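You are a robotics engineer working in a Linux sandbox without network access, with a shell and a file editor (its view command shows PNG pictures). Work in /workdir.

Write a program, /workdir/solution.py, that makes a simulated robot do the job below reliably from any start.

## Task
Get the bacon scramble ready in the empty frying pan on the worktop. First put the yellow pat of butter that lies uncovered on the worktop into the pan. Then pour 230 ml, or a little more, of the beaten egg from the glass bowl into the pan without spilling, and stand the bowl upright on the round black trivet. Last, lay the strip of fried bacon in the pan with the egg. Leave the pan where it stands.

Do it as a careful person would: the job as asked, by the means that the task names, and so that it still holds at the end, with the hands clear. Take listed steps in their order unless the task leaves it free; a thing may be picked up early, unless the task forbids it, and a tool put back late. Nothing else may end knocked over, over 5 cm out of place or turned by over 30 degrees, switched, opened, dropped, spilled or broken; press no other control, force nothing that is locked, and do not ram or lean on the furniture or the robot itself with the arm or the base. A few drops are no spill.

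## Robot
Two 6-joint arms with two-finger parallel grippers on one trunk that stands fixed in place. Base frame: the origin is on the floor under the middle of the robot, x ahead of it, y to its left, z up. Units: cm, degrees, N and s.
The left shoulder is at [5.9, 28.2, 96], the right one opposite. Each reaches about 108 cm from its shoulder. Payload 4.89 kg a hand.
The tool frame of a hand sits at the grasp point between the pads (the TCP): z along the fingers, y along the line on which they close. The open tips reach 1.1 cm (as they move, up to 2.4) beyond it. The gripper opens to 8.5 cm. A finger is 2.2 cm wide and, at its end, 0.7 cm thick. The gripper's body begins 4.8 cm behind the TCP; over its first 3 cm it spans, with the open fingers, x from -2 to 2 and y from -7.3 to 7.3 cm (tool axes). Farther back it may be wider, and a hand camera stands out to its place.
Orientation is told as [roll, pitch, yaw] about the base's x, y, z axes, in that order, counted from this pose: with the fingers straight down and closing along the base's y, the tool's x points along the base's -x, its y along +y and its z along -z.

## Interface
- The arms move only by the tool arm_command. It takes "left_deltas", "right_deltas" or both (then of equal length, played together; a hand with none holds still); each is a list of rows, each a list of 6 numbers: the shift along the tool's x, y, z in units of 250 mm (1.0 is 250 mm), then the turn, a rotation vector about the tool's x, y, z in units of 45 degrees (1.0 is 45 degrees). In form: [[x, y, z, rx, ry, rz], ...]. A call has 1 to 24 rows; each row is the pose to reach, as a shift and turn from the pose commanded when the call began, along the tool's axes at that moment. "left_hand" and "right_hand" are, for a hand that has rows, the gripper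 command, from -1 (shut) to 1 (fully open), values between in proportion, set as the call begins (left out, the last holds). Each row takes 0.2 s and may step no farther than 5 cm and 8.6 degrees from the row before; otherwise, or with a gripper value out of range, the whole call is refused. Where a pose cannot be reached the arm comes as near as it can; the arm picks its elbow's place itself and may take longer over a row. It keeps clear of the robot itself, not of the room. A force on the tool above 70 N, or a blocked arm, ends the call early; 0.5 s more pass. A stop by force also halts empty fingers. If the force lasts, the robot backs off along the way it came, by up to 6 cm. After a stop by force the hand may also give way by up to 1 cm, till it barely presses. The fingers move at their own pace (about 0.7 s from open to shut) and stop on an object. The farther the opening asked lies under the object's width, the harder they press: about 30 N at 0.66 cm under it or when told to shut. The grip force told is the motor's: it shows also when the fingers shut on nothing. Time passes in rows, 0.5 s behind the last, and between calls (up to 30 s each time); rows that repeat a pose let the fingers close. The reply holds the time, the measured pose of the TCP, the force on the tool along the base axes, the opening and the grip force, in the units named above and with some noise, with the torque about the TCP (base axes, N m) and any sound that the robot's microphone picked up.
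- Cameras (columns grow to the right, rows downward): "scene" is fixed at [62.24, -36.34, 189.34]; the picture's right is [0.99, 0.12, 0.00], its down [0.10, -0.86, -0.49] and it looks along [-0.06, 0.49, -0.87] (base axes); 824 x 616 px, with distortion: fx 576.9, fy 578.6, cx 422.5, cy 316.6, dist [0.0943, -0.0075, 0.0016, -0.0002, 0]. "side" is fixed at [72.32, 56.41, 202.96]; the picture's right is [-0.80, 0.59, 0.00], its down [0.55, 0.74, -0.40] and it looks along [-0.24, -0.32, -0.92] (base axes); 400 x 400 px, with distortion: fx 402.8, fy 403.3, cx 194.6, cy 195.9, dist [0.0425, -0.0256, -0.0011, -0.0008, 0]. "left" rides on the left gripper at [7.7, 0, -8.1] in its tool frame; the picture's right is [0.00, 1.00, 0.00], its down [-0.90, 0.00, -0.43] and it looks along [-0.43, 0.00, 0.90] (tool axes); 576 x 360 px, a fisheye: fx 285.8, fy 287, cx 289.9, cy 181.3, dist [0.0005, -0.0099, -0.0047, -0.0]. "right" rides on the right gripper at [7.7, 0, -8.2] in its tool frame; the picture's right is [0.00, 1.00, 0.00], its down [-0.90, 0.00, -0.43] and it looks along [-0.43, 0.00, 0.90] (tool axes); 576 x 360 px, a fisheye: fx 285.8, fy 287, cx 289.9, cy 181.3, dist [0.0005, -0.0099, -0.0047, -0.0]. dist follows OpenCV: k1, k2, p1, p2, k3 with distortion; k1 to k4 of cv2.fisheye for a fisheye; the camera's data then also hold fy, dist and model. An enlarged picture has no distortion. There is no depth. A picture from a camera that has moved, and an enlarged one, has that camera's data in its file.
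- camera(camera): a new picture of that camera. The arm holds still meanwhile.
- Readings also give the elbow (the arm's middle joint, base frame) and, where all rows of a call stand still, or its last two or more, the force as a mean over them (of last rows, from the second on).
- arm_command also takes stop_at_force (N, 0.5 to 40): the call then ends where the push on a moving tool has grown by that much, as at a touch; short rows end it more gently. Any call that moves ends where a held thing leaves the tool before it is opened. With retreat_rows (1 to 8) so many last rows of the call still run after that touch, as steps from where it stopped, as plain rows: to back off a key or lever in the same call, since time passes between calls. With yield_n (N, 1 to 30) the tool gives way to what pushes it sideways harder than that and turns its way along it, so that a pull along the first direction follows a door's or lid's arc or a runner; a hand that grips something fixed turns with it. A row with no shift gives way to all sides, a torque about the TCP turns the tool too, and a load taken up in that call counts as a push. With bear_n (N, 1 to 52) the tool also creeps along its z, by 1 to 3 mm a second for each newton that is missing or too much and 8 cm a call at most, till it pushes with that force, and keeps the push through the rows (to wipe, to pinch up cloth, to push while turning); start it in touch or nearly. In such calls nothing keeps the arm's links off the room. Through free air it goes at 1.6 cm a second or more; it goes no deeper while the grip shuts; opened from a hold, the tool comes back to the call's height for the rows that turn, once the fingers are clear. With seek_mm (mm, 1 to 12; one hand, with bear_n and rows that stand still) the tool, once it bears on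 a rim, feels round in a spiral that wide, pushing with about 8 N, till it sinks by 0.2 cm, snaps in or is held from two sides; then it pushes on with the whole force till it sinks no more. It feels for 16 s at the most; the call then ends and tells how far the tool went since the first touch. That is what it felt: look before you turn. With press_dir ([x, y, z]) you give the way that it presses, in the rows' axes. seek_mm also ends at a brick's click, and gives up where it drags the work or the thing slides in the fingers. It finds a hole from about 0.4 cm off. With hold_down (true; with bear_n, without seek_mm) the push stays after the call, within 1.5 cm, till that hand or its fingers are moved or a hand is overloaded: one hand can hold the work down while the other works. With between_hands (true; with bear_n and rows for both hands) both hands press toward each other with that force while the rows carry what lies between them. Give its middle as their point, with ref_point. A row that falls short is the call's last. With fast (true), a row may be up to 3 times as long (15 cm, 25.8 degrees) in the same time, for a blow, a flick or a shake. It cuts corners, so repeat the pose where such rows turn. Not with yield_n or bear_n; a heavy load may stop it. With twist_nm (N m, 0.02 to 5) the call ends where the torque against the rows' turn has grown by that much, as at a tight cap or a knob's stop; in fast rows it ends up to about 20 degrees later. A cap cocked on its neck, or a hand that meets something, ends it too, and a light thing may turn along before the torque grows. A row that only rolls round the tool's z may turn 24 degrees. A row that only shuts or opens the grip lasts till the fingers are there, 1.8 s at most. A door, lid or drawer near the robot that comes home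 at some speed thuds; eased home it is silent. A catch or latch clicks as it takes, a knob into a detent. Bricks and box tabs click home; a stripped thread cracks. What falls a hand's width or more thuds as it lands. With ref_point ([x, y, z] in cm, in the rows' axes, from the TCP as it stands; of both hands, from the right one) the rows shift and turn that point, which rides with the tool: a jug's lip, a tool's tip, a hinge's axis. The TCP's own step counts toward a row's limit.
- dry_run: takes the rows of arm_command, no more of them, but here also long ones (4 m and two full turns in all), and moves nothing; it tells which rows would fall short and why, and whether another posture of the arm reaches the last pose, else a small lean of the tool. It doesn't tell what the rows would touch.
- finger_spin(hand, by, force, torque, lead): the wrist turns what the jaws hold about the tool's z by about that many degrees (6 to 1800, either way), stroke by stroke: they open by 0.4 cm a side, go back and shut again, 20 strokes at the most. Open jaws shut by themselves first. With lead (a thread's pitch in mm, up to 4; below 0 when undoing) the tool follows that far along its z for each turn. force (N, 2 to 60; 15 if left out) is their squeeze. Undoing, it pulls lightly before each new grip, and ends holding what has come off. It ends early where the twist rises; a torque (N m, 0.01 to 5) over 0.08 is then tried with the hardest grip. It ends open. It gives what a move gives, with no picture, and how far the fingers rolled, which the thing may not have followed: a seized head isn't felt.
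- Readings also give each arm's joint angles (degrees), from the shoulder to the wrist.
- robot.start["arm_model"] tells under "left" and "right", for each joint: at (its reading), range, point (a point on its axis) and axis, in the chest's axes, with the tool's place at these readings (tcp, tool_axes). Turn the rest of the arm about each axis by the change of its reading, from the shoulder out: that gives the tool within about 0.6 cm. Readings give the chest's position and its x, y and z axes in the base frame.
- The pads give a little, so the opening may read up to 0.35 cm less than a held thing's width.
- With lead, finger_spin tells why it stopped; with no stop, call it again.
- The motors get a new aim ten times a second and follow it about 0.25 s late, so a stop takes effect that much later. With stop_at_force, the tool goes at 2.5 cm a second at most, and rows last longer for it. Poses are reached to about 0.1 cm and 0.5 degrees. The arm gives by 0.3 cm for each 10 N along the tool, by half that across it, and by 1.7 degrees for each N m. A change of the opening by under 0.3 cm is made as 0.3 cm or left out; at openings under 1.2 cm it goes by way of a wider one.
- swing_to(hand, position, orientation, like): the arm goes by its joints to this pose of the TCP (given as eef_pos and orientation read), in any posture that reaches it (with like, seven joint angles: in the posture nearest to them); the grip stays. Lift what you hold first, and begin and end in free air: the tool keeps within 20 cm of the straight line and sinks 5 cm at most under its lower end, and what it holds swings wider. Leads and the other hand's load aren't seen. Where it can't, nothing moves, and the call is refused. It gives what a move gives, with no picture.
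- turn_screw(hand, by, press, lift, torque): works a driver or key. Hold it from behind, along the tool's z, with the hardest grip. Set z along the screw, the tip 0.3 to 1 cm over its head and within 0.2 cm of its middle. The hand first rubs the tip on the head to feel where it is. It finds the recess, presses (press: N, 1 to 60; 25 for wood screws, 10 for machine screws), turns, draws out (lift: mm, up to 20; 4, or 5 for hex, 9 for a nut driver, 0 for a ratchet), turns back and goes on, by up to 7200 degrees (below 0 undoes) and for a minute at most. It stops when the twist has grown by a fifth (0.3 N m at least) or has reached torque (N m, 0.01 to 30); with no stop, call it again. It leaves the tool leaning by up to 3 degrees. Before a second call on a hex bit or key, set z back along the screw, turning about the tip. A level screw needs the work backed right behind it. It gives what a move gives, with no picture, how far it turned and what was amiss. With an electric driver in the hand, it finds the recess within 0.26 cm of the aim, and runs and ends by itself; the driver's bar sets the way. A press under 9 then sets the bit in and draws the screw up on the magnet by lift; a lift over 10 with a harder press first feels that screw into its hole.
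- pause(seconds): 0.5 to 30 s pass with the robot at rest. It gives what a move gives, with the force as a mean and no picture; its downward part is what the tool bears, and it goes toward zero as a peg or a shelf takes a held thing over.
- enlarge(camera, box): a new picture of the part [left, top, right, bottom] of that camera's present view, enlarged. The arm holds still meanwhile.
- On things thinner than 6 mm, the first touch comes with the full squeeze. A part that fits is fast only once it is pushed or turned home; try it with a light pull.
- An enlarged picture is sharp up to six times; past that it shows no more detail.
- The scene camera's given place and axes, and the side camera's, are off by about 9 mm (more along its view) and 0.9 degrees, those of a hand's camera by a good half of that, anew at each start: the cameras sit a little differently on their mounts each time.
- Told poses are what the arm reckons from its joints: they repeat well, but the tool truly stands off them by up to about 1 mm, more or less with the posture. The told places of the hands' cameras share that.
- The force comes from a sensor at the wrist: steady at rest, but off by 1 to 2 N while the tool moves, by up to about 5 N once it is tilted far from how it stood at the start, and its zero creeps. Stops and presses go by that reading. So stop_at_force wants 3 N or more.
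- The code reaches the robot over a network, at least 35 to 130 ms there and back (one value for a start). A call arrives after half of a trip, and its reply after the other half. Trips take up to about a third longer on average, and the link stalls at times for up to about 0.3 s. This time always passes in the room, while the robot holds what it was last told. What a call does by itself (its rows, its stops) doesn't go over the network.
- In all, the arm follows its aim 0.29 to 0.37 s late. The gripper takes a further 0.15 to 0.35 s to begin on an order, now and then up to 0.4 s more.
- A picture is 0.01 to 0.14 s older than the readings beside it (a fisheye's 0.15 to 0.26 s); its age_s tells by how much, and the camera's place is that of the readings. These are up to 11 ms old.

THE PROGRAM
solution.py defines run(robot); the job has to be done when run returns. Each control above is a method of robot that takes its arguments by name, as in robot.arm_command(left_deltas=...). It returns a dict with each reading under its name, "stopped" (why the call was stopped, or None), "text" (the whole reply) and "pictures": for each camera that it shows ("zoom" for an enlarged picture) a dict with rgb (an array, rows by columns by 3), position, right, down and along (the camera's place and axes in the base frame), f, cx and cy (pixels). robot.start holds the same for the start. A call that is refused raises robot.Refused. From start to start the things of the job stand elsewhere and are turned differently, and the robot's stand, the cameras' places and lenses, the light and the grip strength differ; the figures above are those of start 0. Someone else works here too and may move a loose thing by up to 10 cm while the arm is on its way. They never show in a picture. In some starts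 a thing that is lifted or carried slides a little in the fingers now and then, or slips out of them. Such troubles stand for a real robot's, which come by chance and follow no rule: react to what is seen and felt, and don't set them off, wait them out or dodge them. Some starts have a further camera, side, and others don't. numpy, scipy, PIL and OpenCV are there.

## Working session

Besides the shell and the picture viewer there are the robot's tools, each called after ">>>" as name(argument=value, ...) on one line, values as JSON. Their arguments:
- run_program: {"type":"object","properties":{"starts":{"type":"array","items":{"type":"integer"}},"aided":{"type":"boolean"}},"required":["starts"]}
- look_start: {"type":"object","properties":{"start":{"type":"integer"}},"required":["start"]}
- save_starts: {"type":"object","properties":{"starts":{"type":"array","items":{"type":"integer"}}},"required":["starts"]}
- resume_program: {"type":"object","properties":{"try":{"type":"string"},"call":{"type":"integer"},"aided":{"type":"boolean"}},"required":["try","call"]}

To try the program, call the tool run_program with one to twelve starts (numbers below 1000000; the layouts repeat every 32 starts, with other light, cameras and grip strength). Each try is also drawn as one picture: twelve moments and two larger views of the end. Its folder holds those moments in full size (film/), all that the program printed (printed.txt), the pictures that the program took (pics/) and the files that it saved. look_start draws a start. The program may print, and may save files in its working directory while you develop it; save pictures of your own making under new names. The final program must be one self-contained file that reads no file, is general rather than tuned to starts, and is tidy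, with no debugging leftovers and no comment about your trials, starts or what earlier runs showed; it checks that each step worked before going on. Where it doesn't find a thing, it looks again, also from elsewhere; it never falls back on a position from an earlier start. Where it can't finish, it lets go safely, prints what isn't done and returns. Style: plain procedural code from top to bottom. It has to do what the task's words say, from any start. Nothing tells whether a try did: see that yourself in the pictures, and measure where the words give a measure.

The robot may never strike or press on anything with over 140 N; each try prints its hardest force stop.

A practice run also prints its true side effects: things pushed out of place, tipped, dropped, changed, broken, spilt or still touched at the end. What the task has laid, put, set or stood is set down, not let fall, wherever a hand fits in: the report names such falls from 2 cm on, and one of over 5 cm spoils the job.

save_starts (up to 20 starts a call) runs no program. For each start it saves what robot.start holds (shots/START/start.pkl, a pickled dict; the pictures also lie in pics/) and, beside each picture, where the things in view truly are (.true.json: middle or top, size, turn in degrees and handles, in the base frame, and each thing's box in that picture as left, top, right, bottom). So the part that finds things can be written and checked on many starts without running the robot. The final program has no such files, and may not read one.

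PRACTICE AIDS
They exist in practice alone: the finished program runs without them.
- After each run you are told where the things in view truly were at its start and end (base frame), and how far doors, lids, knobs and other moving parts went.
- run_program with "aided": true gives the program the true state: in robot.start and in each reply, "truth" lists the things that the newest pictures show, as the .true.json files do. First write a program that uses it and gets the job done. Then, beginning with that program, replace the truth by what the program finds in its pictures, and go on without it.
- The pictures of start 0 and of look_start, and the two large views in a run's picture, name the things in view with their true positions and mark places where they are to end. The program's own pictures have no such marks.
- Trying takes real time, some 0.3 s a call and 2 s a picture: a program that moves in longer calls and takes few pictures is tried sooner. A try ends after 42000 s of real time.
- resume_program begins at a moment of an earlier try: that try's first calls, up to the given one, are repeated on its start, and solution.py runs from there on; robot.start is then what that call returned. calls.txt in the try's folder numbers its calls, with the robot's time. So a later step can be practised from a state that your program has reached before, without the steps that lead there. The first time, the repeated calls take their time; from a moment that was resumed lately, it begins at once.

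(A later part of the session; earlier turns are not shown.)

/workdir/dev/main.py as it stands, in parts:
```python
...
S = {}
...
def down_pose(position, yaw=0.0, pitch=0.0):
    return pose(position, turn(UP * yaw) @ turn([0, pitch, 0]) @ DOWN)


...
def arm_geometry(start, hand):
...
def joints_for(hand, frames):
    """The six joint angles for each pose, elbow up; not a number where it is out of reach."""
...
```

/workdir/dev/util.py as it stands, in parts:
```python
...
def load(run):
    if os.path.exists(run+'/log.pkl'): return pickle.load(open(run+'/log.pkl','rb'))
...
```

```bash
cd /workdir; sed -n 330,720p dev/main.py
```

```text
            if min(patch[:size].std(), patch[size:].std(), patch[:, :size].std(), patch[:, size:].std()) < 3:
                continue
            window = second[row - reach:row + reach + 1, column - reach:column + reach + 1]
            score = cv2.matchTemplate(window, patch, cv2.TM_CCOEFF_NORMED)
            _, best, _, (u, v) = cv2.minMaxLoc(score)
            if best > 0.7 and 0 < u < 2 * search and 0 < v < 2 * search:
                du = (score[v, u + 1] - score[v, u - 1]) / (4 * best - 2 * (score[v, u + 1] + score[v, u - 1]) + 1e-9)
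                dv = (score[v + 1, u] - score[v - 1, u]) / (4 * best - 2 * (score[v + 1, u] + score[v - 1, u]) + 1e-9)
                found.append([[row, column, 0], [row + v + dv - search, column + u + du - search, 0]])
    return np.array(found).reshape(-1, 2, 3)


def grain_pairs(views, centre, height, search):
    """For each two views, their rays to the same specks of the worktop."""
    step = 0.12
    grid = level_grid(centre, 24, step, height)
    maps = [sample(view, view["rgb"].mean(2, dtype=np.float32), grid) for view in views]
    maps = [blur(flat, 1.0) - blur(flat, 5.0) for flat in maps]
    pairs = []
    for a in range(len(views)):
        for b in range(a):
            ends = grid[0, 0] + grain_matches(maps[a], maps[b], search) * step
            pairs.append((a, rays_to(views[a], ends[:, 0]), b, rays_to(views[b], ends[:, 1])))
    return pairs


def pair_gaps(pairs, views, height):
    return np.concatenate([(on_level(views[a], first, height) - on_level(views[b], second, height))[:, :2].ravel()
                           for a, first, b, second in pairs])


def calibrate():
    """Finds how the working hand's camera sits on its mount, and the worktop's height."""
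    side, pictures = SIDE[S["hand"]], []
    for forward in (0, 5):
        for x, y, height, yaw, pitch in ((52, 35, 31, -20, 20), (56, 16, 29, -80, -10), (56, 0, 29, 80, 10), (48, -15, 29, 0, 0)):
            pictures.append(look_from(camera_pose(over((x + forward, y * side), height), yaw * side, pitch)))
        guess = np.append(np.zeros(6), S["top"])
        for search in (25, 5):
            pairs = grain_pairs([remounted(p, guess[:6]) for p in pictures], (52, 10 * side), guess[6], search)
            fit = robust_fit(lambda v: np.append(v[:6] * 0.05, pair_gaps(pairs, [remounted(p, v[:6]) for p in pictures], v[6])), guess, 0.03)
            guess = fit.x
        if len(fit.fun) > 200 and np.median(np.abs(fit.fun)) < 0.04:
            if not S["mount"]:
                S["top"] = guess[6]
            S["mount"][S["hand"]] = guess[:6]
            S["survey"] += [remounted(p, guess[:6]) for p in pictures]
            return
    raise RuntimeError("the hand's camera can't be calibrated")


def aligned(pictures, centre):
    """The views, each nudged till the worktop's grain agrees between them."""
    def nudged(values):
        return [remounted(p, v) for p, v in zip(pictures, values.reshape(-1, 6))]

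    def misfit(values):
        moved = nudged(values)
        lifted = sum(m["position"][2] - p["position"][2] for m, p in zip(moved, pictures))
        return np.concatenate([values * 0.1, [lifted * 10], pair_gaps(pairs, moved, S["top"])])

    views = pictures
    for search in (8, 3):
        pairs = grain_pairs(views, centre, S["top"], search)
        views = nudged(robust_fit(misfit, np.zeros(6 * len(pictures)), 0.02).x)
    return views


# ---------------------------------------------------------------- spotting things in a picture

def chart(view, centre, half, step, height):
    """The picture as a map of one level above the worktop, in colours that make the worktop's grey 1."""
    grid = level_grid(centre, half, step, S["top"] + height)
    rgb = sample(view, view["rgb"], grid).astype(np.float32)
    light = rgb.mean(2)
    plain = (light > 25) & (np.ptp(rgb, axis=2) < 0.3 * light)
    return grid, rgb / (rgb[plain].mean(0) if plain.sum() > 100 else 100)


def edge_field(colour, step):
    """Edge directions as complex numbers of doubled angle, of length 1 at most."""
    shade = blur(np.log(colour.mean(2) + 0.15), 0.1 / step)
    slope = (cv2.Sobel(shade, -1, 0, 1) + 1j * cv2.Sobel(shade, -1, 1, 0)) / (8 * step)
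    return slope ** 2 / (np.abs(slope) ** 2 + 0.04)


def offsets_within(size, step):
    ticks = np.arange(-int(size / step), int(size / step) + 1) * step
    return ticks[:, None] + 1j * ticks


def disc_mean(image, step, radius):
    disc = np.abs(offsets_within(radius, step)) <= radius
    return signal.fftconvolve(image, disc / disc.sum(), "same")


def rim_score(field, step, name):
    """How well the edges follow this thing's rim, for each place of its middle."""
    inner, outer, _ = RIMS[name]
    offset = offsets_within(outer, step)
    band = (np.abs(offset) >= inner) & (np.abs(offset) <= outer)
    return signal.fftconvolve(field, band * np.exp(-2j * np.angle(offset)) / band.sum(), "same").real


def yellow_share(colour):
    return (colour[..., :2].min(2) - colour[..., 2]) / (colour.max(2) + 0.1)


def red_excess(colour):
    return colour[..., 0] - colour[..., 1] - 0.3 * np.maximum(colour[..., 1] - colour[..., 2], 0)


def peak(grid, score, angle=0.0):
    best = np.unravel_index(np.argmax(score), score.shape)
    return {"score": float(score[best]), "at": grid[best], "angle": float(np.broadcast_to(angle, score.shape)[best])}


def best_blob(grid, mask, step, rate, weight=1.0):
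    """The best patch by its rated shape and the weight at its middle; its angle is that of its shorter side."""
    found = {"score": 0.0, "at": grid[0, 0], "angle": 0.0}
    for outline in cv2.findContours(mask.astype(np.uint8), cv2.RETR_EXTERNAL, cv2.CHAIN_APPROX_NONE)[0]:
        area = cv2.contourArea(outline) * step ** 2
        if area > 4:
            (column, row), sides, angle = cv2.minAreaRect(outline)
            score = rate(area, min(sides) * step, max(sides) * step) * np.broadcast_to(weight, mask.shape)[int(row), int(column)]
            if score > found["score"]:
                found = {"score": float(score), "at": grid[0, 0] + [row * step, column * step, 0],
                         "angle": 90 * (sides[0] < sides[1]) - angle, "square": min(sides) > 0.75 * max(sides)}
    return found


def spot_pan(view, centre, half, step):
    """A wide ring with a smooth, dark or yellow inside."""
    grid, colour = chart(view, centre, half, step, PAN_HEIGHT)
    field = edge_field(colour, step)
    smooth = np.clip(2.0 - 3.0 * disc_mean(np.abs(field), step, PAN_RADIUS - 2), 0, 1)
    dark = np.clip(3.3 - 1.7 * disc_mean(colour[..., 2], step, PAN_RADIUS - 2), 0, 1)
    return peak(grid, rim_score(field, step, "pan") * smooth * dark)


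def spot_trivet(view, centre, half, step):
    """A ring with parallel bars in it."""
    grid, colour = chart(view, centre, half, step, TRIVET_HEIGHT)
    field = edge_field(colour, step)
    bars = np.abs(disc_mean(field, step, TRIVET_RADIUS - 1.5))
    return peak(grid, np.sqrt(np.maximum(rim_score(field, step, "trivet"), 0) * bars))


def spot_bowl(view, centre, half, step):
    """The round, deep yellow patch of the egg, far smaller than the pan."""
    grid, colour = chart(view, centre, half, step, 3.0)
    mask = ndimage.binary_opening(yellow_share(blur(colour, 0.2 / step)) > 0.45, iterations=int(0.9 / step))
    return best_blob(grid, mask, step, lambda area, short, long:
                     min(area / 100, 1, (210 / area) ** 3) * area / (np.pi / 4 * long ** 2))


def spot_butter(view, centre, half, step):
    """A small, bright, pale yellow square; once it has been handled, it may also stand on its edge."""
    grid, colour = chart(view, centre, half, step, BUTTER[2])
    colour = blur(colour, 0.08 / step)
    red, green, blue = np.moveaxis(colour, 2, 0)
    yellow = (yellow_share(colour) > 0.1) & (red - green < green - blue) & (green > 0.8)
    mask = ndimage.binary_opening(yellow, np.ones((3, 3)), iterations=max(1, int(0.3 / step)))
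    widths = np.array([BUTTER[0], BUTTER[2] + 0.3, BUTTER[2] + 1.0] if "butter" in S["seen"] else [BUTTER[0]])
    buttery = np.clip(green - 1.1, 0, 1) * np.clip(1.5 - 2 * (red - green) / np.maximum(green - blue, 0.1), 0, 1)
    return best_blob(grid, mask, step, lambda area, short, long:
                     area / (short * long) * np.exp(-np.abs(np.log(short / widths)).min() - abs(np.log(long / BUTTER[1]))),
                     blur(buttery, 0.25 / step))


def spot_bacon(view, centre, half, step):
    """A red strip with nothing red round it; the angle is that of its waist."""
    grid, colour = chart(view, centre, half, step, BACON[2])
    redness = np.clip((red_excess(blur(colour, 0.1 / step)) - 0.05) / 0.12, 0, 1)
    scores, angles = [], np.arange(0, 180, 10)
    for angle in angles:
        offset = offsets_within(12, step) * np.exp(-1j * np.radians(angle))
        along, across = np.abs(offset.real), np.abs(offset.imag)
        strip = (along < BACON[0] / 2 - 0.8) & (across < 1.1)
        around = ((along > BACON[0] / 2 + 0.7) | (across > 2.3)) & (along < BACON[0] / 2 + 3) & (across < 4.5)
        scores.append(signal.fftconvolve(redness, strip / strip.sum() - 2.5 * around / around.sum(), "same"))
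    found = peak(grid, np.max(scores, 0), angles[np.argmax(scores, 0)])
    for span in (BACON[0], BACON[0], 2.0):
        points = (grid[redness > 0.5] - found["at"]) @ turn(UP * found["angle"])
        points = points[(np.abs(points[:, 0]) < BACON[0] / 2 + 2) & (np.abs(points[:, 1]) < 2.6)]
        waist = points[np.abs(points[:, 0]) < 2.0]
        if found["score"] > 0.3 and len(waist) > 10:
            middle = [np.percentile(points[:, 0], [1, 99]).mean(), np.percentile(waist[:, 1], [3, 97]).mean(), 0]
            found["at"] = found["at"] + turn(UP * found["angle"]) @ middle
            found["angle"] += np.degrees(np.arctan(np.polyfit(*points[np.abs(points[:, 0]) < span, :2].T, 1)[0]))
    return found


# How each thing is spotted, the score that counts as sure, and the camera's height and yaws for a close look.
THINGS = {"pan": (spot_pan, 0.35, 30, (0,)), "trivet": (spot_trivet, 0.27, 28, (0,)), "bowl": (spot_bowl, 0.7, 24, (-150, 0)),
          "butter": (spot_butter, 0.56, 24, (0,)), "bacon": (spot_bacon, 0.6, 24, (0,))}


def hints(name):
    """Places worth a close look: where the thing was last, then what new views of the worktop round there suggest."""
    known = [S["seen"][name]["at"]] if name in S["seen"] else []
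    region = (known[0], 32) if known else (WORKTOP_MIDDLE, WORKTOP_HALF)

    def suggested(views):
        found = [THINGS[name][0](view, *region, 0.25) for view in views]
        return [f["at"] for f in sorted(found, key=lambda f: -f["score"]) if f["score"] > THINGS[name][1] / 2]

    yield from known or suggested(S["survey"])[:2]
    for x, y, yaw in ((48, 5, 0), (50, 35, 20), (46, -25, -20), (56, 15, -40), (44, -5, 30)):
        use("left" if y > -20 else "right")
        rise()
        hand_view = look_from(camera_pose(over((x, y), 38), yaw, 0), opening=0.5)
        yield from suggested([hand_view, call("camera", camera="scene")["pictures"]["scene"]])


def search(name, places):
    """Where the thing is now, from a close look down at it; None if it shows round none of these places."""
    spot, sure, height, yaws = THINGS[name]
    for place in places:
        for glance in range(3):
            for view in look_down_at(place, height + 2 * glance, [heading(120 * glance) * 3 * min(glance, 1)], yaws):
                found = spot(view, place, 24, 0.125)
                centred = apart(found["at"], place) < 3.5
                if found["score"] > sure and centred:
                    S["seen"][name] = found
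                    return found
                if found["score"] > sure / 2:
                    place = found["at"]
    return None


def find(name):
    found = search(name, hints(name))
    if found is None:
        raise RuntimeError(f"the {name} can't be found")
    return found


def doubted_before(name):
    """A doubt counts once for each place, as a close look from above has settled it by the second time."""
    place, earlier = S["seen"][name]["at"], S["doubted"].get(name)
    S["doubted"][name] = place
    return earlier is not None and apart(earlier, place) < 0.6


def still_there(name, leeway):
    """Whether the thing that the hand is about to take shows where it was found."""
    spot, sure = THINGS[name][:2]
    view, place = look(), S["seen"][name]["at"]
    found = spot(view, place, 18, 0.125)
    shift = apart(on_level(view, rays_to(view, found["at"][None]), place[2])[0], place)
    return (found["score"] > sure / 3 and shift < leeway) or doubted_before(name)


def still_under_hand(name):
    """Whether the rim of the pan or trivet shows where it should, beside what the hand holds."""
    view, place, step = look(), S["seen"][name]["at"], 0.125
    clear = np.ones(view["rgb"].shape[:2], np.float32)
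    if S["holding"] == "bowl":
        outline = np.concatenate([ring([0, 0, z], r + 0.4, np.arange(0, 360, 10))[:, 0] for r, _, z in BOWL_OUTSIDE])
        cv2.fillConvexPoly(clear, cv2.convexHull(project(view, placed(held_bowl(), outline)).astype(np.int32)), 0)
    grid, colour = chart(view, place, 26, step, RIMS[name][2])
    score = rim_score(edge_field(colour, step) * sample(view, clear, grid), step, name)
    distance = np.linalg.norm(grid[..., :2] - place[:2], axis=2)
    return score[distance < 1.2].max() > max(0.07, 0.8 * score[distance < 12].max()) or doubted_before(name)


def free_spot():
    """The middle of the widest patch of bare worktop between the arms, or None if it is too small."""
    step, middle = 0.2, over((54, 0), 0)
    for view in look_down_at(middle, 38):
        grid, colour = chart(view, middle, (18, 24), step, 0)
        field = edge_field(colour, step)
        rough = blur(np.abs(field), 0.7 / step)
        lined = np.abs(disc_mean(field, step, 1.5))
        tinted = np.ptp(blur(colour, 0.4 / step), axis=2)
        room = ndimage.distance_transform_edt(np.pad((rough > 0.5 * np.median(rough)) & (lined < 0.45) & (tinted < 0.2), 1))
        found = peak(grid, room[1:-1, 1:-1] * step)
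        if found["score"] > 8.5:
            return found["at"]
    return None


# ---------------------------------------------------------------- room for the hand

def obstacles(but):
    """The other things as upright cylinders: middle, radius and the height of the top."""
    cylinders = []
    for name, thing in S["seen"].items():
        if name == but:
            continue
        if name == "bacon":
            cylinders += [(thing["at"] + heading(thing["angle"]) * s, BACON[1] / 2, S["top"] + BACON[2]) for s in range(-6, 7, 2)]
        elif name == "bowl":
            cylinders.append((thing["at"], BOWL_RADIUS, foot_of_bowl(thing["at"])[2] + BOWL_HEIGHT))
        else:
            radius, height = {"pan": (PAN_RADIUS, PAN_HEIGHT), "trivet": (TRIVET_RADIUS, TRIVET_HEIGHT), "butter": (2.2, BUTTER[2])}[name]
            cylinders.append((thing["at"], radius, S["top"] + height))
    return cylinders


def clearance(frame, opening, cylinders):
    """The least gap, up to 3, between these cylinders and the fingers, gripper body and camera at that pose."""
    parts = ((0, 1.1, opening / 2 + 0.8, -2.4), (0, 2.0, opening / 2 + 2.6, 1.2), (0, 2.0, 6.9, 4.2), (7.7, 2.5, 2.5, 5.0))
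    gaps = [3.0]
    for middle, radius, top in cylinders:
        x, y, _ = (np.append(middle[:2], frame[2, 3]) - frame[:3, 3]) @ frame[:3, :3]
        gaps += [np.hypot(max(abs(x - ahead) - half_x, 0), max(abs(y) - half_y, 0)) - radius
                 for ahead, half_x, half_y, height in parts if frame[2, 3] + height < top]
    return min(gaps)


def height_to_pass(start, goal, reach, but):
    """The height above the worktop of the tallest thing within that reach of the straight way."""
    way = np.linspace(start[:2], goal[:2], 40)
    return max([top - S["top"] for middle, radius, top in obstacles(but)
                if np.linalg.norm(way - middle[:2], axis=1).min() < radius + reach] + [0.0])


# ---------------------------------------------------------------- butter and bacon

SOFT_WIDTHS = {"butter": (3.42, 2.9), "bacon": (3.2, 2.3)}  # the openings between which each is felt for
SOFT_OPENING, SOFT_SQUEEZE = 4.7, 1.9


def soft_grasps(thing, cylinders):
    """Reachable poses for the left hand to take the thing, the roomiest first."""
    yaws = [wrap(thing["angle"] + extra) for extra in range(0, 360, 90 if thing.get("square") else 180)]
    frames = [down_pose(over(thing["at"], 2.5), yaw) for yaw in sorted(yaws, key=abs) if abs(yaw) < 140]
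    frames = [frame for frame in frames if reachable("left", [frame, shifted(frame, UP * 11)])]
    return sorted(frames, key=lambda frame: -min(clearance(frame, SOFT_OPENING, cylinders), 1.5))


def squeeze():
    return call("pause", seconds=0.5)[S["hand"] + "_finger_force"]


def pinch_gently(name):
    """Narrows the fingers step by step till they just hold. Each step starts wider, as small changes are left out."""
    for opening in np.arange(*SOFT_WIDTHS[name], -0.03):
        set_fingers(opening + 0.36)
        set_fingers(opening)
        if squeeze() > SOFT_SQUEEZE - 1.0 and np.mean([squeeze() for _ in range(3)]) > SOFT_SQUEEZE:
            return True
    return False


def note_height(name, thing):
    """Corrects the place of a thing that may lie on top of another, by the parallax of two views."""
    views = look_down_at(thing["at"], 26, [heading(thing["angle"]) * step for step in (-5, 5)])
    spotted = [THINGS[name][0](view, thing["at"], 16, 0.125) for view in views]
    if views and min(found["score"] for found in spotted) > THINGS[name][1] / 2:
        first, second = (np.concatenate([on_level(view, rays_to(view, found["at"][None]), S["top"] + height)
                                         for height in np.arange(0, 10, 0.1)]) for view, found in zip(views, spotted))
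        place = (first + second)[np.argmin(np.linalg.norm(first - second, axis=1))] / 2
        if place[2] > thing["at"][2] + 1.0:
            thing["at"] = place


def drag_away(thing, neighbour, distance):
    """Draws a thing away from its neighbour, with the shut fingertips leaning lightly on its top."""
    away = heading(bearing(thing["at"] - neighbour[0]))
    raised = thing["at"][2] > S["top"] + 1.5
    touch = thing["at"] + away * (0 if raised else np.clip(neighbour[1] + 0.8 - apart(thing["at"], neighbour[0]), 0.2, 1.1))
    for aside in (0, 20, -20, 40, -40):
        frame = down_pose(touch, wrap(bearing(away) + aside), 35)
        frame = shifted(frame, frame[:3, :3] @ [1.1, 0, -2.4])
        back = shifted(frame, -9 * frame[:3, 2])
        if reachable("left", [frame, shifted(back, UP * 5), shifted(frame, away * distance)]):
            if travel(shifted(back, UP * 5), 0) and move(back, pace=1.5):
                idle = call("pause", seconds=1.0)["left_wrist_force"][2]
                touched = not move(shifted(frame, UP * 0.8), pace=0.3, stop_at_force=3)
                if touched or not move(shifted(frame, -UP * 0.8), pace=0.04, stop_at_force=3):
                    move(shifted(tool(), away * distance), pace=0.4, bear_n=max(idle + 2.5, 1), press_dir=(-UP @ frame[:3, :3]).tolist())
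                move(shifted(tool(), -4 * frame[:3, 2]), pace=0.4)
            rise()
            return


def take_soft(name, thing):
    """Takes hold of the thing on the worktop; gives how far its underside is below the TCP, or None if that failed."""
    cylinders = obstacles(name)
    frames = soft_grasps(thing, cylinders)
    if not frames:
        raise RuntimeError(f"the {name} is out of reach")
    frame = frames[0]
    use("left")
    room, nearest = min((clearance(frame, SOFT_OPENING, [cylinder]), index) for index, cylinder in enumerate(cylinders))
    if room < 0.2:
        note_height(name, thing)
        drag_away(thing, cylinders[nearest], 2.5 - room)
```

```bash
cd /workdir; sed -n 720,1105p dev/main.py
```

```text
        drag_away(thing, cylinders[nearest], 2.5 - room)
        return None
    if not (travel(shifted(frame, UP * 11), SOFT_OPENING) and move(shifted(frame, UP * 4), pace=2.0) and still_there(name, 0.8)):
        return None
    move(shifted(frame, UP * 1.0), pace=1.0)
    if not feel_down(2.2) or tool()[2, 3] > frame[2, 3] + 0.1:
        return None
    surface = tool()[2, 3] - 2.1
    move(pose([frame[0, 3], frame[1, 3], surface + 2.35], frame[:3, :3]), pace=0.2)
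    if not pinch_gently(name):
        set_fingers(SOFT_OPENING)
        return None
    S["holding"] = name
    return tool()[2, 3] - surface


def let_go(opening):
    """Opens and rises, slowly at first, so that what clings to a finger comes off at no height."""
    set_fingers(opening)
    S["holding"] = None
    move(shifted(tool(), UP * 3.0), pace=0.4)
    rise()


def bacon_in_fingers():
    view = look()
    strip = placed(tool(), level_grid((3, 0), (1.5, 0.7), 0.1, 2.0))
    colour = sample(view, view["rgb"], strip).astype(np.float32)
    return np.mean(red_excess(colour) > 0.12 * colour[..., 0] + 2) > 0.3


def lay_in_pan(name, thing, goal):
    """Lays the thing with its underside at the goal, or back if the pan has been moved; tells whether it got there."""
    hang = take_soft(name, thing)
    if hang is None:
        return False
    origin, end = tool(), down_pose(goal + UP * hang)
    height = height_to_pass(thing["at"], goal, 9.5 if name == "bacon" else 4.5, name) + 1.5 + hang
    lifted, across = (pose(over(frame[:3, 3], height), frame[:3, :3]) for frame in (origin, end))
    arrived = move(lifted, pace=1.0) and move(across, pace=2.0)
    if "left the tool" not in (S["last"]["stopped"] or ""):
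        arrived = arrived and still_under_hand("pan")
        if not arrived:
            move(lifted, pace=2.0)
        if move(shifted(end if arrived else origin, UP * 1.0), pace=1.0):
            feel_down(1.0)
    arrived = arrived and (name != "bacon" or bacon_in_fingers())
    thing["at"] = over(tool()[:3, 3], 1.0)
    let_go(SOFT_OPENING)
    return arrived


def put_butter_in_pan():
    for name in ("bowl", "trivet", "bacon"):
        find(name)
    for attempt in range(8):
        pan, butter = find("pan")["at"], find("butter")
        if apart(butter["at"], pan) < PAN_RADIUS - 2:
            S["butter_aside"] = S["seen"].pop("butter")["at"][1] - pan[1]
            return
        if attempt < 7:
            lay_in_pan("butter", butter, over(pan + heading(90) * 5.0, PAN_FLOOR + 0.1))
    raise RuntimeError("the butter didn't get into the pan")


def lay_bacon_in_pan():
    """The bacon sinks out of sight in the egg, so it is checked in the fingers before and after they open."""
    aside = np.clip(S["butter_aside"] - np.copysign(7.5, S["butter_aside"]), -4.5, 4.5)
    origin = S["seen"]["bacon"]["at"]
    for _ in range(7):
        pan, last = find("pan")["at"], S["seen"]["bacon"]["at"]
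        bacon = search("bacon", [last, (last + origin) / 2]) if apart(last, pan) < PAN_RADIUS else find("bacon")
        if bacon is None:
            print("The bacon left the fingers over the pan and shows nowhere round it.")
            return
        if apart(bacon["at"], pan) < PAN_RADIUS - 2:
            note_height("bacon", bacon)
            if bacon["at"][2] < pan[2] - 1.0:
                return
        if lay_in_pan("bacon", bacon, over(pan + heading(90) * aside, PAN_FLOOR + 1.1)):
            if bacon_in_fingers():
                raise RuntimeError("the bacon clings to the fingers")
            return
    raise RuntimeError("the bacon didn't get into the pan")


# ---------------------------------------------------------------- the egg in the bowl

def egg_volume(level):
    heights = np.linspace(BOWL_LEVELS[0], level, 200)
    return np.mean(np.pi * np.interp(heights, BOWL_LEVELS, BOWL_RADII) ** 2) * (level - BOWL_LEVELS[0])


def tilt_keeping(volume):
    """The tilt at which just that much stays in the bowl."""
    tilts = np.radians(np.arange(78.0, 14.0, -1))[:, None]
    heights = np.arange(BOWL_LEVELS[0], BOWL_HEIGHT, 0.01)
    radii = np.interp(heights, BOWL_LEVELS, BOWL_RADII)
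    shore = np.clip(((heights - BOWL_HEIGHT) / np.tan(tilts) + BOWL_RADII[-1] - EGG_HEAD / np.sin(tilts)) / radii, -1, 1)
    kept = (radii ** 2 * (np.arccos(shore) - shore * np.sqrt(1 - shore ** 2))).sum(1) * 0.01
    return float(np.degrees(np.interp(volume, kept, tilts[:, 0])))


def egg_edge(view, centre, radius, span):
    """Rays to the edge of the egg's surface, sought within that span of a circle."""
    lines = ring(centre, radius + np.linspace(-span - 0.4, span + 0.4, int(100 * span) + 41), np.arange(0, 360, 2))
    rgb = view["rgb"].astype(np.float32)
    yellow = sample(view, rgb[..., :2].mean(2) - rgb[..., 2], lines)
    inside = sample(view, np.ones(rgb.shape[:2], np.float32), lines).min(1) > 0.99
    found = []
    for line, values in zip(lines[inside], yellow[inside]):
        inner = np.median(values[:20])
        first = np.argmax(values < 0.3 * inner)
        if inner > 40 and 20 <= first <= len(values) - 12:
            middle = (np.median(values[first - 14:first - 7]) + np.median(values[first + 5:first + 12])) / 2
            k = first + 4 - np.argmax(values[first + 4::-1] > middle)
            if values[k] > middle >= values[k + 1]:
                found.append(line[k] + (line[k + 1] - line[k]) * (values[k] - middle) / (values[k] - values[k + 1]))
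    return rays_to(view, np.array(found).reshape(-1, 3))


def foot_of_bowl(place):
    supports = (("trivet", TRIVET_RADIUS, TRIVET_HEIGHT), ("pan", PAN_RADIUS, PAN_FLOOR))
    return over(place, sum(height for name, radius, height in supports
                           if name in S["seen"] and apart(place, S["seen"][name]["at"]) < radius))


def gauge_bowl():
    """The bowl's foot and the egg's level in it, from the parallax of the egg's edge against the worktop."""
    for attempt in range(4):
        place = find("bowl")["at"]
        offsets = [heading(angle + 20 * attempt) * 7 for angle in (60, -60, 180)]
        views = look_down_at(place, THINGS["bowl"][2], offsets, THINGS["bowl"][3])
        if not views:
            break
        views = aligned(views, place)
        disc = np.append(place, 6.8)
        for span in (1.6, 0.5, 0.3):
            edges = [(view, egg_edge(view, disc[:3], disc[3], span)) for view in views]
            if min(len(edge) for _, edge in edges) < 70:
                break
            fit = robust_fit(lambda d: np.concatenate([np.linalg.norm(on_level(view, edge, d[2]) - d[:3], axis=1) - d[3]
                                                       for view, edge in edges]), disc, 0.02)
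            disc = fit.x
        else:
            foot = foot_of_bowl(disc)
            level = disc[2] - foot[2]
            if np.median(np.abs(fit.fun)) < 0.05 and abs(disc[3] - np.interp(level, BOWL_LEVELS, BOWL_RADII)) < 0.15:
                S["seen"]["bowl"]["at"] = disc[:3]
                return foot, level
    raise RuntimeError("the egg's level in the bowl can't be measured")


# ---------------------------------------------------------------- handling the bowl

BOWL_OPENING = 4.0
BOWL_LOW, BOWL_HIGH = 1.3, 8.0  # the foot's heights: close over what is under it, and over all that lies about


def bowl_pose(foot, lip, tilt=0.0):
    """The bowl's frame: its x points to the pouring lip, opposite the fingers."""
    return pose(foot, turn(UP * lip) @ turn([0, tilt, 0]))


def held_bowl():
    return tool() @ np.linalg.inv(S["grip"])


def rim_grip(level):
    """The tool in the bowl's frame: astride the wall, as deep as keeps the fingertips out of the egg."""
    height = max(level + 2.55, 5.4)
    return pose([-6.7 - 0.095 * height, 0, height], turn([0, -5.5, 0]) @ turn(UP * 90) @ DOWN)


def pouring_pose(pan, lip, tilt):
    """The bowl's frame with the lip over the pan's middle; it sinks a little once it is tilted."""
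    outline = placed(bowl_pose([0, 0, 0], lip, tilt), BOWL_OUTSIDE)
    lowest = over(pan + heading(lip) * 1.5, PAN_HEIGHT + np.interp(tilt, [0, 20], [2.2, 1.3]))
    return bowl_pose(lowest - [outline[-1, 0], outline[-1, 1], outline[:, 2].min()], lip, tilt)


def standing_poses(foot, lip):
    return [bowl_pose(foot, lip), bowl_pose(over(foot, BOWL_HIGH), lip)]


def way_to_pan(foot, take, pan, lip):
    """The bowl's poses from its place to the pouring pose: as low as may be up to the pan, then over the rim."""
    end = pouring_pose(pan, lip, 0)
    way = np.linspace(foot, end[:3, 3], 80)
    beside = way[max(np.argmax([apart(point, pan) < PAN_RADIUS + BOWL_RADIUS + 2.5 for point in way]) - 1, 0)]
    low = height_to_pass(foot, beside, BOWL_RADIUS, "bowl") + BOWL_LOW
    return [bowl_pose(point, take) for point in (over(foot, low), over(beside, low), np.append(beside[:2], end[2, 3]))] + [end]


def plan_carry(foot, level, goal_poses):
    """A hand, with lip headings for taking the bowl and for the goal, or None if neither hand reaches both."""
    grip = rim_grip(level)
    for hand, liked in (("left", -70), ("right", 0)):
        lips = sorted(range(-120, 61, 10), key=lambda lip: abs(lip - liked))
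        takes = [lip for lip in lips if reachable(hand, np.array(standing_poses(foot, lip)) @ grip)
                 and clearance(bowl_pose(foot, lip) @ grip, BOWL_OPENING, obstacles("bowl")) > 0.7]
        ends = [lip for lip in lips if reachable(hand, np.array(goal_poses(lip)) @ grip)]
        if takes and ends:
            return hand, takes[0], ends[0]
    return None


def rim_drop():
    """How far the glass's dark rim shows below where the present grip should have it."""
    view = look()
    shade = blur(np.log(view["rgb"].mean(2, dtype=np.float32) + 10), 1.0)
    bowl = held_bowl()
    drops, best = np.arange(-1.0, 3.5, 0.05), (0.0, 0.0)
    for drop in drops:
        for aside in (-0.2, 0, 0.2):
            rim = placed(bowl, ring([0, aside, 7.3 - drop], 7.5, np.arange(-160, -39, 2.5))[:, 0])
            sideways = np.cross(np.gradient(rim, axis=0), rim - view["position"])
            sideways /= np.linalg.norm(sideways, axis=1, keepdims=True)
            band = sample(view, shade, rim[:, None] + sideways[:, None] * np.array([-0.32, -0.09, 0, 0.09, 0.32])[:, None])
            best = max(best, (np.mean(np.tanh(np.minimum(band[:, 0], band[:, 4]) - band[:, 1:4].mean(1))), drop))
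    return best[1] if best[0] > 0.12 else 0.0


def note_slide():
    """Follows the bowl's sliding in the fingers, so that later poses allow for it."""
    drop = rim_drop() - S["rim_zero"]
    if abs(drop) > 0.4:
        S["grip"] = shifted(S["grip"], UP * drop)
        S["slid"] += drop


def still_held():
    """Whether the bowl is in the fingers; keeps track of where it is, or was lost."""
    if S["holding"]:
        S["seen"]["bowl"]["at"] = held_bowl()[:3, 3]
    if reading("grip_width") < 0.12:
        S["holding"] = None
    return S["holding"] is not None


def carry(bowls, pace=2.0):
    """Takes the held bowl through these poses; tells whether it got there in the fingers."""
    arrived = all(still_held() and move(bowl @ S["grip"], pace) for bowl in bowls)
    if still_held():
        note_slide()
    return arrived and still_held()


def take_bowl(hand, foot, level, lip):
    """Pinches the bowl's wall; tells whether it is held."""
    use(hand)
    S.update(grip=rim_grip(level), slid=0.0, bowl_from=foot)
    frame = bowl_pose(foot, lip) @ S["grip"]
    ready = travel(pose(over(frame[:3, 3], 15), frame[:3, :3]), BOWL_OPENING)
    ready = ready and move(shifted(frame, UP * (BOWL_HEIGHT + 3.4 - S["grip"][2, 3])), pace=2.0)
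    if not (ready and still_there("bowl", 1.8) and move(frame, pace=0.5, stop_at_force=8)):
        return False
    set_fingers(0)
    S["rim_zero"] = np.clip(rim_drop(), -0.3, 0.3)
    if not 0.25 < reading("grip_width") < 0.9:
        set_fingers(BOWL_OPENING)
        return False
    S["holding"] = "bowl"
    return True


def stand_bowl(foot, lip):
    """Lowers the held bowl till the support takes its weight, and lets go."""
    carry([bowl_pose(foot + UP * BOWL_LOW, lip)], pace=1.0)
    if still_held():
        feel_down(4.0)
    let_go(BOWL_OPENING)


def tilt_bowl(pan, lip, first, last, rows):
    return follow([pouring_pose(pan, lip, tilt) @ S["grip"] for tilt in np.linspace(first, last, rows + 1)[1:]])


def pour_once(foot, level, pan, tilt, home):
    """Pours down to that tilt and stands the bowl at its home; tells whether the pour began."""
    plan = plan_carry(foot, level, lambda lip: [pouring_pose(pan, lip, t) for t in np.linspace(0, tilt, 6)])
    if plan is None:
        raise RuntimeError("no hand reaches both the bowl and the pan")
    hand, take, lip = plan
    way, back = way_to_pan(foot, take, pan, lip), way_to_pan(home, take, pan, lip)[2::-1]
    ready = take_bowl(hand, foot, level, take) and carry(way[:2], pace=1.2) and S["slid"] < 0.9
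    if not ready:
        back = back[2:]
    ready = ready and carry(way[2:]) and S["slid"] < 0.9 and still_under_hand("pan")
    if ready:
        brim = min(tilt_keeping(egg_volume(level)) - 8, tilt - 5)
        if tilt_bowl(pan, lip, 0, brim, int(brim / 2.5) + 2) and tilt_bowl(pan, lip, brim, tilt, 24):
            call("pause", seconds=4)
        reached = np.degrees(np.arccos(min(held_bowl()[2, 2], 1)))
        if still_held():
            note_slide()
            tilt_bowl(pan, lip, reached, 0, 20)
            note_slide()
    carry(back[:-1])
    carry(back[-1:])
    stand_bowl(home, take)
    return ready


def pour_egg():
    """Pours to the tilt that leaves the right rest, measures the rest, and tops up where it falls short."""
    foot, level = gauge_bowl()
    home, poured, extra = foot, 0.0, 0.0
    for _ in range(8):
        pan, before = find("pan")["at"], egg_volume(level)
        if apart(foot, pan) > PAN_RADIUS:
            home = foot
        tilt = min(tilt_keeping(before + poured - EGG_AIM) + extra, 78)
        began = pour_once(foot, level, pan, tilt, home)
        foot, level = gauge_bowl()
        gone = before - egg_volume(level)
        if began:
            poured += gone
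            extra = min(tilt - tilt_keeping(egg_volume(level)), 6)
            print(f"Egg poured: {poured:.0f} ml")
        elif gone > 12:
            print(f"About {gone:.0f} ml of egg got spilled.")
        if poured >= EGG_ENOUGH:
            return
    raise RuntimeError("too little egg got into the pan")


def carry_bowl_to(foot, level, goal, onto=None):
    """Stands the bowl at the goal, or back if what it goes onto has been moved; False if no hand reaches."""
    plan = plan_carry(foot, level, lambda lip: standing_poses(goal, lip))
    if plan is None:
        return False
    hand, take, lip = plan
    way = [bowl_pose(over(foot + share * (goal - foot), BOWL_HIGH), take + share * (lip - take)) for share in (0, 0.5, 1)]
    held = take_bowl(hand, foot, level, take) and carry(way[:1], pace=1.0) and S["slid"] < 1.5
    if held and carry(way[1:2]) and carry(way[2:]) and (onto is None or still_under_hand(onto)):
        stand_bowl(goal, lip)
    else:
        carry(way[:1])
        stand_bowl(foot, take)
    return True


def stand_bowl_on_trivet():
    for attempt in range(7):
        if apart(S["seen"]["bowl"]["at"], S["seen"]["trivet"]["at"]) > TRIVET_RADIUS:
            find("trivet")
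        trivet = over(S["seen"]["trivet"]["at"], TRIVET_HEIGHT)
        foot, level = gauge_bowl()
        if apart(foot, trivet) < 2.5:
            return
        if attempt < 6 and not carry_bowl_to(foot, level, trivet, onto="trivet"):
            halfway = free_spot()
            if halfway is None or not carry_bowl_to(foot, level, halfway):
                break
    raise RuntimeError("the bowl didn't get onto the trivet")


# ---------------------------------------------------------------- the job

def put_down_safely():
    """Sets down whatever is still held, the bowl upright and where it was taken from."""
    if S["holding"] == "bowl":
        bowl = held_bowl()
        lip = bearing(bowl[:3, 1]) - 90
        carry([bowl_pose(over(place, BOWL_HIGH), lip) for place in (bowl[:3, 3], S["bowl_from"])], pace=1.5)
    if S["holding"]:
        feel_down(9.0)
        let_go(SOFT_OPENING)


def run(robot):
    start = robot.start
    S.update(robot=robot, last=dict(start), arms={hand: arm_geometry(start, hand) for hand in SIDE}, hand="right",
             top=91.0, mount={}, seen={}, doubted={}, holding=None, survey=[start["pictures"][camera] for camera in ("scene", "left", "right")])
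    steps = [("put the butter in the pan", put_butter_in_pan), ("pour the egg", pour_egg),
             ("stand the bowl on the trivet", stand_bowl_on_trivet), ("lay the bacon in the pan", lay_bacon_in_pan)]
    try:
        use("left")
        while steps:
            steps[0][1]()
            print("Done:", steps.pop(0)[0])
    except Exception as trouble:
        print(f"Stopped, as {trouble}. Not done:", "; ".join(text for text, _ in steps))
        put_down_safely()
    park()
```

```bash
cd /workdir; cat dev/hook.py; cat dev/mk.py dev/exp_head.py; cat /tmp/e.py; cat dev/sm.sh; cat dev/vw.py; ls; ls -d */ | head; ls runs 2>/dev/null | tail -15
```

```text
# ================================================================ development hook
import pickle as _pk, traceback as _tb
_LOG = []
def _tr(name):
    for t in S["last"].get("truth", []):
        if name in t["name"] and "top" not in t and ("pan" not in name): return np.array(t["centre"])
        if name == "pan" and t["name"] == "pan": return np.array(t["top"])
def _p(*a):
    _LOG.append("%.0f " % S["last"]["time_s"] + " ".join(np.array2string(np.asarray(x), precision=2, suppress_small=True) if isinstance(x, (float, np.ndarray, np.floating)) else str(x) for x in a))
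def _wrapf(name, fmt):
    f = globals()[name]
    def g(*a, **k):
        r = f(*a, **k)
        try: fmt(r, *a, **k)
        except Exception as e: _p("fmt", name, e)
        return r
    globals()[name] = g
def _err(name, at):
    t = _tr(name)
    return "" if t is None else np.asarray(at)[:2] - t[:2]
_VIEWS = []
_wrapf("look", lambda r: _VIEWS.append(({k: v for k, v in r.items()}, [f.name for f in _tb.extract_stack()[-8:-2] if f.name not in ("g", "<listcomp>", "<lambda>")], tool(), S.get("grip"), S["last"].get("truth"), {n: t["at"].copy() for n, t in S["seen"].items()}, S["top"], S["last"]["time_s"])))
_wrapf("calibrate", lambda r: _p("calib", S["hand"], S["mount"][S["hand"]], S["top"]))
_wrapf("bacon_in_fingers", lambda r: _p("in fingers", r, "#%d" % (len(_VIEWS) - 1)))
_wrapf("search", lambda r, n, pl: _p("NOTFOUND", n) if r is None else _p("find", n, r["at"][:2], "s", r["score"], "a", round(r["angle"]), "err", _err(n, r["at"]), "#%d" % (len(_VIEWS) - 1)))
_wrapf("still_there", lambda r, n, l: _p("there", n, r, "#%d" % (len(_VIEWS) - 1)))
_wrapf("doubted_before", lambda r, n: _p("DOUBT", n, r, "#%d" % (len(_VIEWS) - 1)))
_wrapf("note_height", lambda r, n, t: _p("DRAG height", t["at"]))
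_wrapf("drag_away", lambda r, t, n, d: _p("DRAG", t["at"], d))
_wrapf("still_under_hand", lambda r, n: _p("under", n, r, "#%d" % (len(_VIEWS) - 1)))
_wrapf("gauge_bowl", lambda r: _p("gauge", r[0], r[1], round(egg_volume(r[1])), "err", _err("bowl", r[0])))
_wrapf("pinch_gently", lambda r, n: _p("pinch", n, r, reading("grip_width"), reading("finger_force")))
_wrapf("feel_down", lambda r, *a, **k: _p("feel", r, tool()[2, 3], reading("wrist_force")[2]))
_wrapf("plan_carry", lambda r, *a: _p("plan", r))
_wrapf("pour_once", lambda r, f, l, p, t, h: _p("poured", r, "tilt", t))
_wrapf("free_spot", lambda r: _p("free", r))
def _slide(r):
    t = _tr("bowl"); B = tool() @ np.linalg.inv(S["grip"])
    if S["slid"] or (t is not None and abs((B[:3, :3].T @ (t - B[:3, 3]))[2] - 3.75) > 0.35):
        _p("slid", S["slid"], "resid", "" if t is None else B[:3, :3].T @ (t - B[:3, 3]) - [0, 0, 3.75], "#%d" % (len(_VIEWS) - 1))
_wrapf("note_slide", _slide)
def _fol(r, frames, opening=None, **k):
    e = np.linalg.norm(tool()[:3, 3] - frames[-1][:3, 3])
    if (not r and "stop_at_force" not in k) or (r and e > 0.6) or (not r and "left the tool" in S["last"]["stopped"]): _p("STOP", S["holding"], str(S["last"]["stopped"])[:60], tool()[:3, 3], "off", e, "w", reading("grip_width"))
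_wrapf("follow", _fol)
_run = run
def run(robot):
    try:
        _run(robot)
    finally:
        open("trace.txt", "w").write("\n".join(_LOG) + "\n")
        for v in _VIEWS: v[0]["rgb"] = cv2.imencode(".png", v[0]["rgb"])[1]
        _pk.dump(_VIEWS, open("views.pkl", "wb"))
# mk.py RUN : builds solution.py = main + exp_head + /tmp/e.py (TOP, MOUNT filled from the run's trace) + hook
import re,sys
l=open(f'/workdir/runs/{sys.argv[1]}/trace.txt').readline(); m=re.search(r'\[(.*)\] (\S+)',l)
e=open('/tmp/e.py').read().replace('TOP_',m[2]).replace('MOUNT_',str([float(x) for x in m[1].split()]))
open('/workdir/solution.py','w').write(open('/workdir/dev/main.py').read()+open('/workdir/dev/exp_head.py').read()+e+open('/workdir/dev/hook.py').read())

def boot(robot, top, mount):
    start = robot.start
    import pickle
    st0 = pickle.load(open('/workdir/shots/0/start.pkl','rb')) if 'arm_model' not in start else start
    S.update(robot=robot, last=dict(start), arms={hand: arm_geometry(st0, hand) for hand in SIDE}, hand="left",
             top=top, mount={"left": np.array(mount)}, seen={}, doubted={}, holding=None, survey=[])
def truth_of(name):
    return [(t["centre"], t.get("size")) for t in S["last"].get("truth", []) if name in t["name"] and "centre" in t]
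def run(robot):
    boot(robot, TOP_, MOUNT_)
    S["seen"].update(trivet={"at":over((46.1,-30.1),1.8)}, bowl={"at":over((46.1,-30.1),3)})
    global follow
    f0=follow; n=[0]
    def follow(fr, opening=None, **k):
        r=f0(fr,opening,**k)
        if straight_way(tool(),fr[-1],[])[1]>1:
            print(np.round(fr[-1][:3,3],1), round(yaw_of(fr[-1])), np.round(joints_for(S["hand"],fr[-1][None])[0]), reading("joint angles"), S["last"]["right_eef_pos"])
            print([l[:330] for l in S["last"]["text"].split("\n") if not l.startswith(("left_","right_","chest","time"))])
            n[0]+=1
            if n[0]>=4: raise RuntimeError("x")
        return r
    try: gauge_bowl()
    except RuntimeError: pass
#!/bin/bash
# one-line digest of each run folder's trace
for d in /workdir/runs/$1*; do echo -n "$(basename $d): "; grep "STOP\|DOUBT\|DRAG\|slid\|under.*False\|pinch\|plan\|poured\|NOTF\|fingers\|free\|fmt\|moved_by .* \([3-9]\|inf\|[0-9][0-9]\)\|moved_by b[au].* [12]\.\|feel False 9[6-9]" $d/trace.txt | sed 's/stopped in row//; s/(left hand)://; s/the held thing //; s/resid.*#/#/; s/  */ /g' | cut -c1-75 | awk '{printf "%s; ", $0} END{print ""}'; done
import pickle,sys,cv2,numpy as np
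sys.path.insert(0,'/workdir/dev')
from mont import mont
np.set_printoptions(precision=2,suppress=True)
def views(run):
    import glob
    V=pickle.load(open(glob.glob(f'/workdir/runs/{run}/views.pkl')[0],'rb'))
    for v in V: v[0]['rgb']=cv2.imdecode(v[0]['rgb'],1)
    return V
if __name__=='__main__':
    ims=[];lab=[]
    for a in sys.argv[3:]:
        run,idx=a.split(':'); V=views(run)
        for i in idx.split(','):
            v=V[int(i)]; ims.append(v[0]['rgb'][...,::-1].copy()); lab.append(f'{run} {i} {v[1][-1]}')
    mont(ims,'/workdir/dev/m0.jpg',int(sys.argv[1]),int(sys.argv[2]),lab)
dev
pics
runs
shots
solution.py
start0
dev/
pics/
runs/
shots/
start0/
018_start12
019_start12
020_start9
021_start16
021_start18
021_start19
021_start20
021_start21
021_start22
021_start23
021_start25
021_start26
021_start27
021_start28
021_start30
```

>>> resume_program(try="021_start18", call=184)

```text
start 18: the program ran to its end; ended at 330 s after 12 calls; force stops 0; side effects: none; picture: runs/022_start18/film.png
truly, at the start (base frame, cm): pat of butter middle [53.0, 5.0, 91.7]; pan top [63.0, 40.0, 91.4], turned 90.0 degrees; glass mixing bowl middle [73.0, 15.0, 94.8], turned -90.0 degrees; frying pan middle [63.0, 49.5, 95.2], turned 90.0 degrees; trivet top [46.1, -30.1, 92.8], turned -28.0 degrees; strip of fried bacon middle [41.5, 15.0, 91.3], turned -95.0 degrees; trivet middle [46.1, -30.1, 91.9], turned -28.0 degrees; whisk middle [75.0, 0.1, 93.0], turned 159.0 degrees; slice of thick bread middle [74.5, -21.0, 93.8]; bread board middle [75.0, -27.0, 91.8], turned -90.0 degrees
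truly, at the end (base frame, cm): pat of butter middle [63.0, 45.0, 92.1]; pan top [63.0, 40.0, 91.4], turned 90.0 degrees; glass mixing bowl middle [46.1, -30.1, 96.6], turned -90.0 degrees; frying pan middle [63.0, 49.5, 95.2], turned 90.0 degrees; trivet top [46.1, -30.1, 92.8], turned -28.0 degrees; strip of fried bacon middle [41.5, 15.0, 91.3], turned -95.0 degrees; trivet middle [46.1, -30.1, 91.9], turned -28.0 degrees; slice of thick bread middle [75.1, -33.2, 93.7]; slice of thick bread middle [74.5, -21.0, 93.8]; bread board middle [75.0, -27.0, 91.8], turned -90.0 degrees; dish cloth middle [51.0, -65.4, 91.1], its own corners [[38.9, -55.8, 91.1], [41.0, -76.2, 91.1], [61.7, -74.2, 91.5], [59.6, -53.9, 91.1]], 100% lying open; whisk middle [75.0, 0.1, 93.0], turned 159.0 degrees; dinner plate middle [77.5, -57.5, 92.2], turned -90.0 degrees
truly, parts that move: toaster browning dial turns from 0 (shut) to 250 (open) degrees: 100 at the start, 100 to 100 on the way, 100 at the end; top drawer slides from 0 (shut) to 630 (open) mm: 0 at the start, 0 to 0 on the way, 0 at the end; toaster cancel button slides from 0 (shut) to 2 (open) mm: -0 at the start, -0 to -0 on the way, -0 at the end; toaster lever slides from 0 (shut) to 76 (open) mm: -0 at the start, -0 to -0 on the way, -0 at the end; egg carton lid turns from 0 (shut) to 150 (open) degrees: -0 at the start, -0 to -0 on the way, -0 at the end; second drawer slides from 0 (shut) to 630 (open) mm: 0 at the start, 0 to 0 on the way, 0 at the end; range oven dial turns from 0 (shut) to 260 (open) degrees: 0 at the start, 0 to 0 on the way, 0 at the end
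[ 41.8 -32.6 105. ] -150 [ 60.  53.  28.  81. 107. -90.] [59.6, 53.7, 0.0, 25.3, 76.5, 106.4, -82.3] [24.91, -65.96, 125.01]
['left hand out of reach, approached as far as the arm can: row 18 (row 18: the arm would meet the other arm; short by 0.6 cm and 5.0 degrees)', "left joints allow a turn about the tool's z of: [0.0, -250.0]"]
[ 33.4  17.1 115. ] -71 [ 25. -15. 101.  80.  96. -46.] [59.6, 53.7, 0.0, 25.3, 76.5, 106.4, -82.3] [24.91, -65.96, 125.01]
['left hand out of reach, approached as far as the arm can: row 1 (row 1: the arm would meet the other arm; short by 0.4 cm and 1.0 degrees)', "left joints allow a turn about the tool's z of: [0.0, -250.0]"]
[ 57.6  -7.1 113.4] 80 [ 18.  12.  80.  96.  81. -62.] [2.6, 10.4, 0.0, 79.7, 76.6, 96.6, -26.7] [56.47, -29.08, 112.09]
['right hand out of reach, approached as far as the arm can: row 6 (row 6: the arm would meet the other arm; short by 1.8 cm and 5.0 degrees)', "right joints allow a turn about the tool's z of: [200.0, -140.0]"]
[ 57.1  -6.1 110.7] -80 [19. 14. 80. 96. 80. 99.] [2.7, 10.5, 0.0, 79.5, 76.5, 96.5, -26.2] [56.47, -28.98, 112.06]
['right hand out of reach, approached as far as the arm can: row 2 (row 2: the arm would meet the other arm; short by 0.4 cm and 2.0 degrees)', "right joints allow a turn about the tool's z of: [200.0, 0.0]"]
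```

```bash
cd /workdir/dev; cat > /tmp/fk.py <<'E'
import pickle,numpy as np
from scipy.spatial.transform import Rotation as R
np.set_printoptions(precision=1,suppress=True)
st=pickle.load(open('/workdir/shots/18/start.pkl','rb'))
def fk(hand,q):
    m=st['arm_model'][hand]
    P=[np.array(p,float)+st['chest position'] for p in m['point']]+[np.array(m['tcp'])+st['chest position']]
    A=[np.array(a,float) for a in m['axis']]
    for i in range(7):
        r=R.from_rotvec(A[i]*np.radians(q[i]-m['at'][i])).as_matrix()
        for k in range(i+1,8): P[k]=P[i]+r@(P[k]-P[i])
        for k in range(i+1,7): A[k]=r@A[k]
    return np.array(P),np.array(A)
if __name__=='__main__':
    print(st['arm_model']['left']['range'])
    print(fk('left',[59.6, 53.7, 0.0, 25.3, 76.5, 106.4, -82.3]))
    import sys; sys.path.insert(0,'/workdir/dev'); import main as M
    M.S.update(arms={h:M.arm_geometry(st,h) for h in M.SIDE},top=91)
    j=M.joints_for('right',M.down_pose([25,-66,125])[None])[0]; print(j)
    print(fk('right',[j[0],j[1],0,*j[2:]]))
    print(M.S['arms'])
E
python3 /tmp/fk.py; sed -n 180,200p ../runs/021_start18/calls.txt | cut -c1-200; grep -c . ../runs/022_start18/calls.txt; ls ../runs/022_start18
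```

```text
[[-170.0, 170.0], [-95.0, 112.0], [0.0, 0.0], [2.0, 164.0], [-66.0, 273.0], [-170.0, 170.0], [-175.0, 175.0]]
(array([[  6. ,  42. ,  96. ],
       [ -5.9,  35. ,  96. ],
       [ -5.9,  35. ,  96. ],
       [ 22.7,  12.1, 121.2],
       [ 42.2, -21.1, 128.7],
       [ 31.2, -27.5, 128.7],
       [ 38.5, -34.3, 118.6],
       [ 41.7, -31.8, 105. ]]), array([[ 0. ,  0. , -1. ],
       [ 0.9,  0.5,  0. ],
       [ 0. ,  0. ,  0. ],
       [ 0.9,  0.5,  0. ],
       [-0.9, -0.5,  0. ],
       [ 0.5, -0.9, -0. ],
       [-0.2, -0.2,  1. ]]))
[-77.6 -26.1  93.5  67.5  90.  -77.6]
(array([[  6. , -42. ,  96. ],
       [ 19.5, -39. ,  96. ],
       [ 19.5, -39. ,  96. ],
       [  2.7, -23.6, 134.2],
       [ 10.5, -59. , 149.2],
       [ 22.9, -56.2, 149.2],
       [ 25. , -66. , 139.2],
       [ 25. , -66. , 125. ]]), array([[ 0. ,  0. ,  1. ],
       [ 1. ,  0.2,  0. ],
       [ 0. ,  0. ,  0. ],
       [ 1. ,  0.2, -0. ],
       [-1. , -0.2,  0. ],
       [-0.2,  1. , -0. ],
       [ 0. , -0. , -1. ]]))
{'left': {'base': array([ 6., 42., 96.]), 'upper': np.float64(42.50392493393278), 'fore': np.float64(39.197960695906616), 'offset': np.float64(-13.403863000000001), 'spoke': np.float64(10.000182491054908), 'hand': np.float64(24.209015878812593), 'range': array([[-170.,  170.],
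       [ -95.,  112.],
       [   2.,  164.],
       [ -66.,  273.],
       [-170.,  170.],
       [-175.,  175.]])}, 'right': {'base': array([  6., -42.,  96.]), 'upper': np.float64(42.496741967544004), 'fore': np.float64(39.198079443609686), 'offset': np.float64(13.395659999999998), 'spoke': np.float64(9.99810583979472), 'hand': np.float64(24.206004112264576), 'range': array([[-170.,  170.],
       [ -95.,  112.],
       [   2.,  164.],
       [ -66.,  273.],
       [-170.,  170.],
       [-175.,  175.]])}}
180 301.2 s camera
181 304.0 s arm_command
182 305.3 s arm_command
183 307.6 s arm_command
184 308.9 s arm_command
185 313.4 s arm_command
186 317.3 s arm_command
187 318.4 s pause
188 318.5 s camera
189 319.5 s arm_command
190 323.6 s arm_command
191 324.7 s pause
192 324.8 s camera
193 326.7 s arm_command
194 327.8 s pause
195 327.9 s camera
196 329.0 s arm_command
197 330.1 s pause
198 330.2 s camera
199 331.1 s arm_command
200 332.2 s pause
196
calls.txt
film
film.png
pics
printed.txt
solution.py
trace.txt
views.pkl
```

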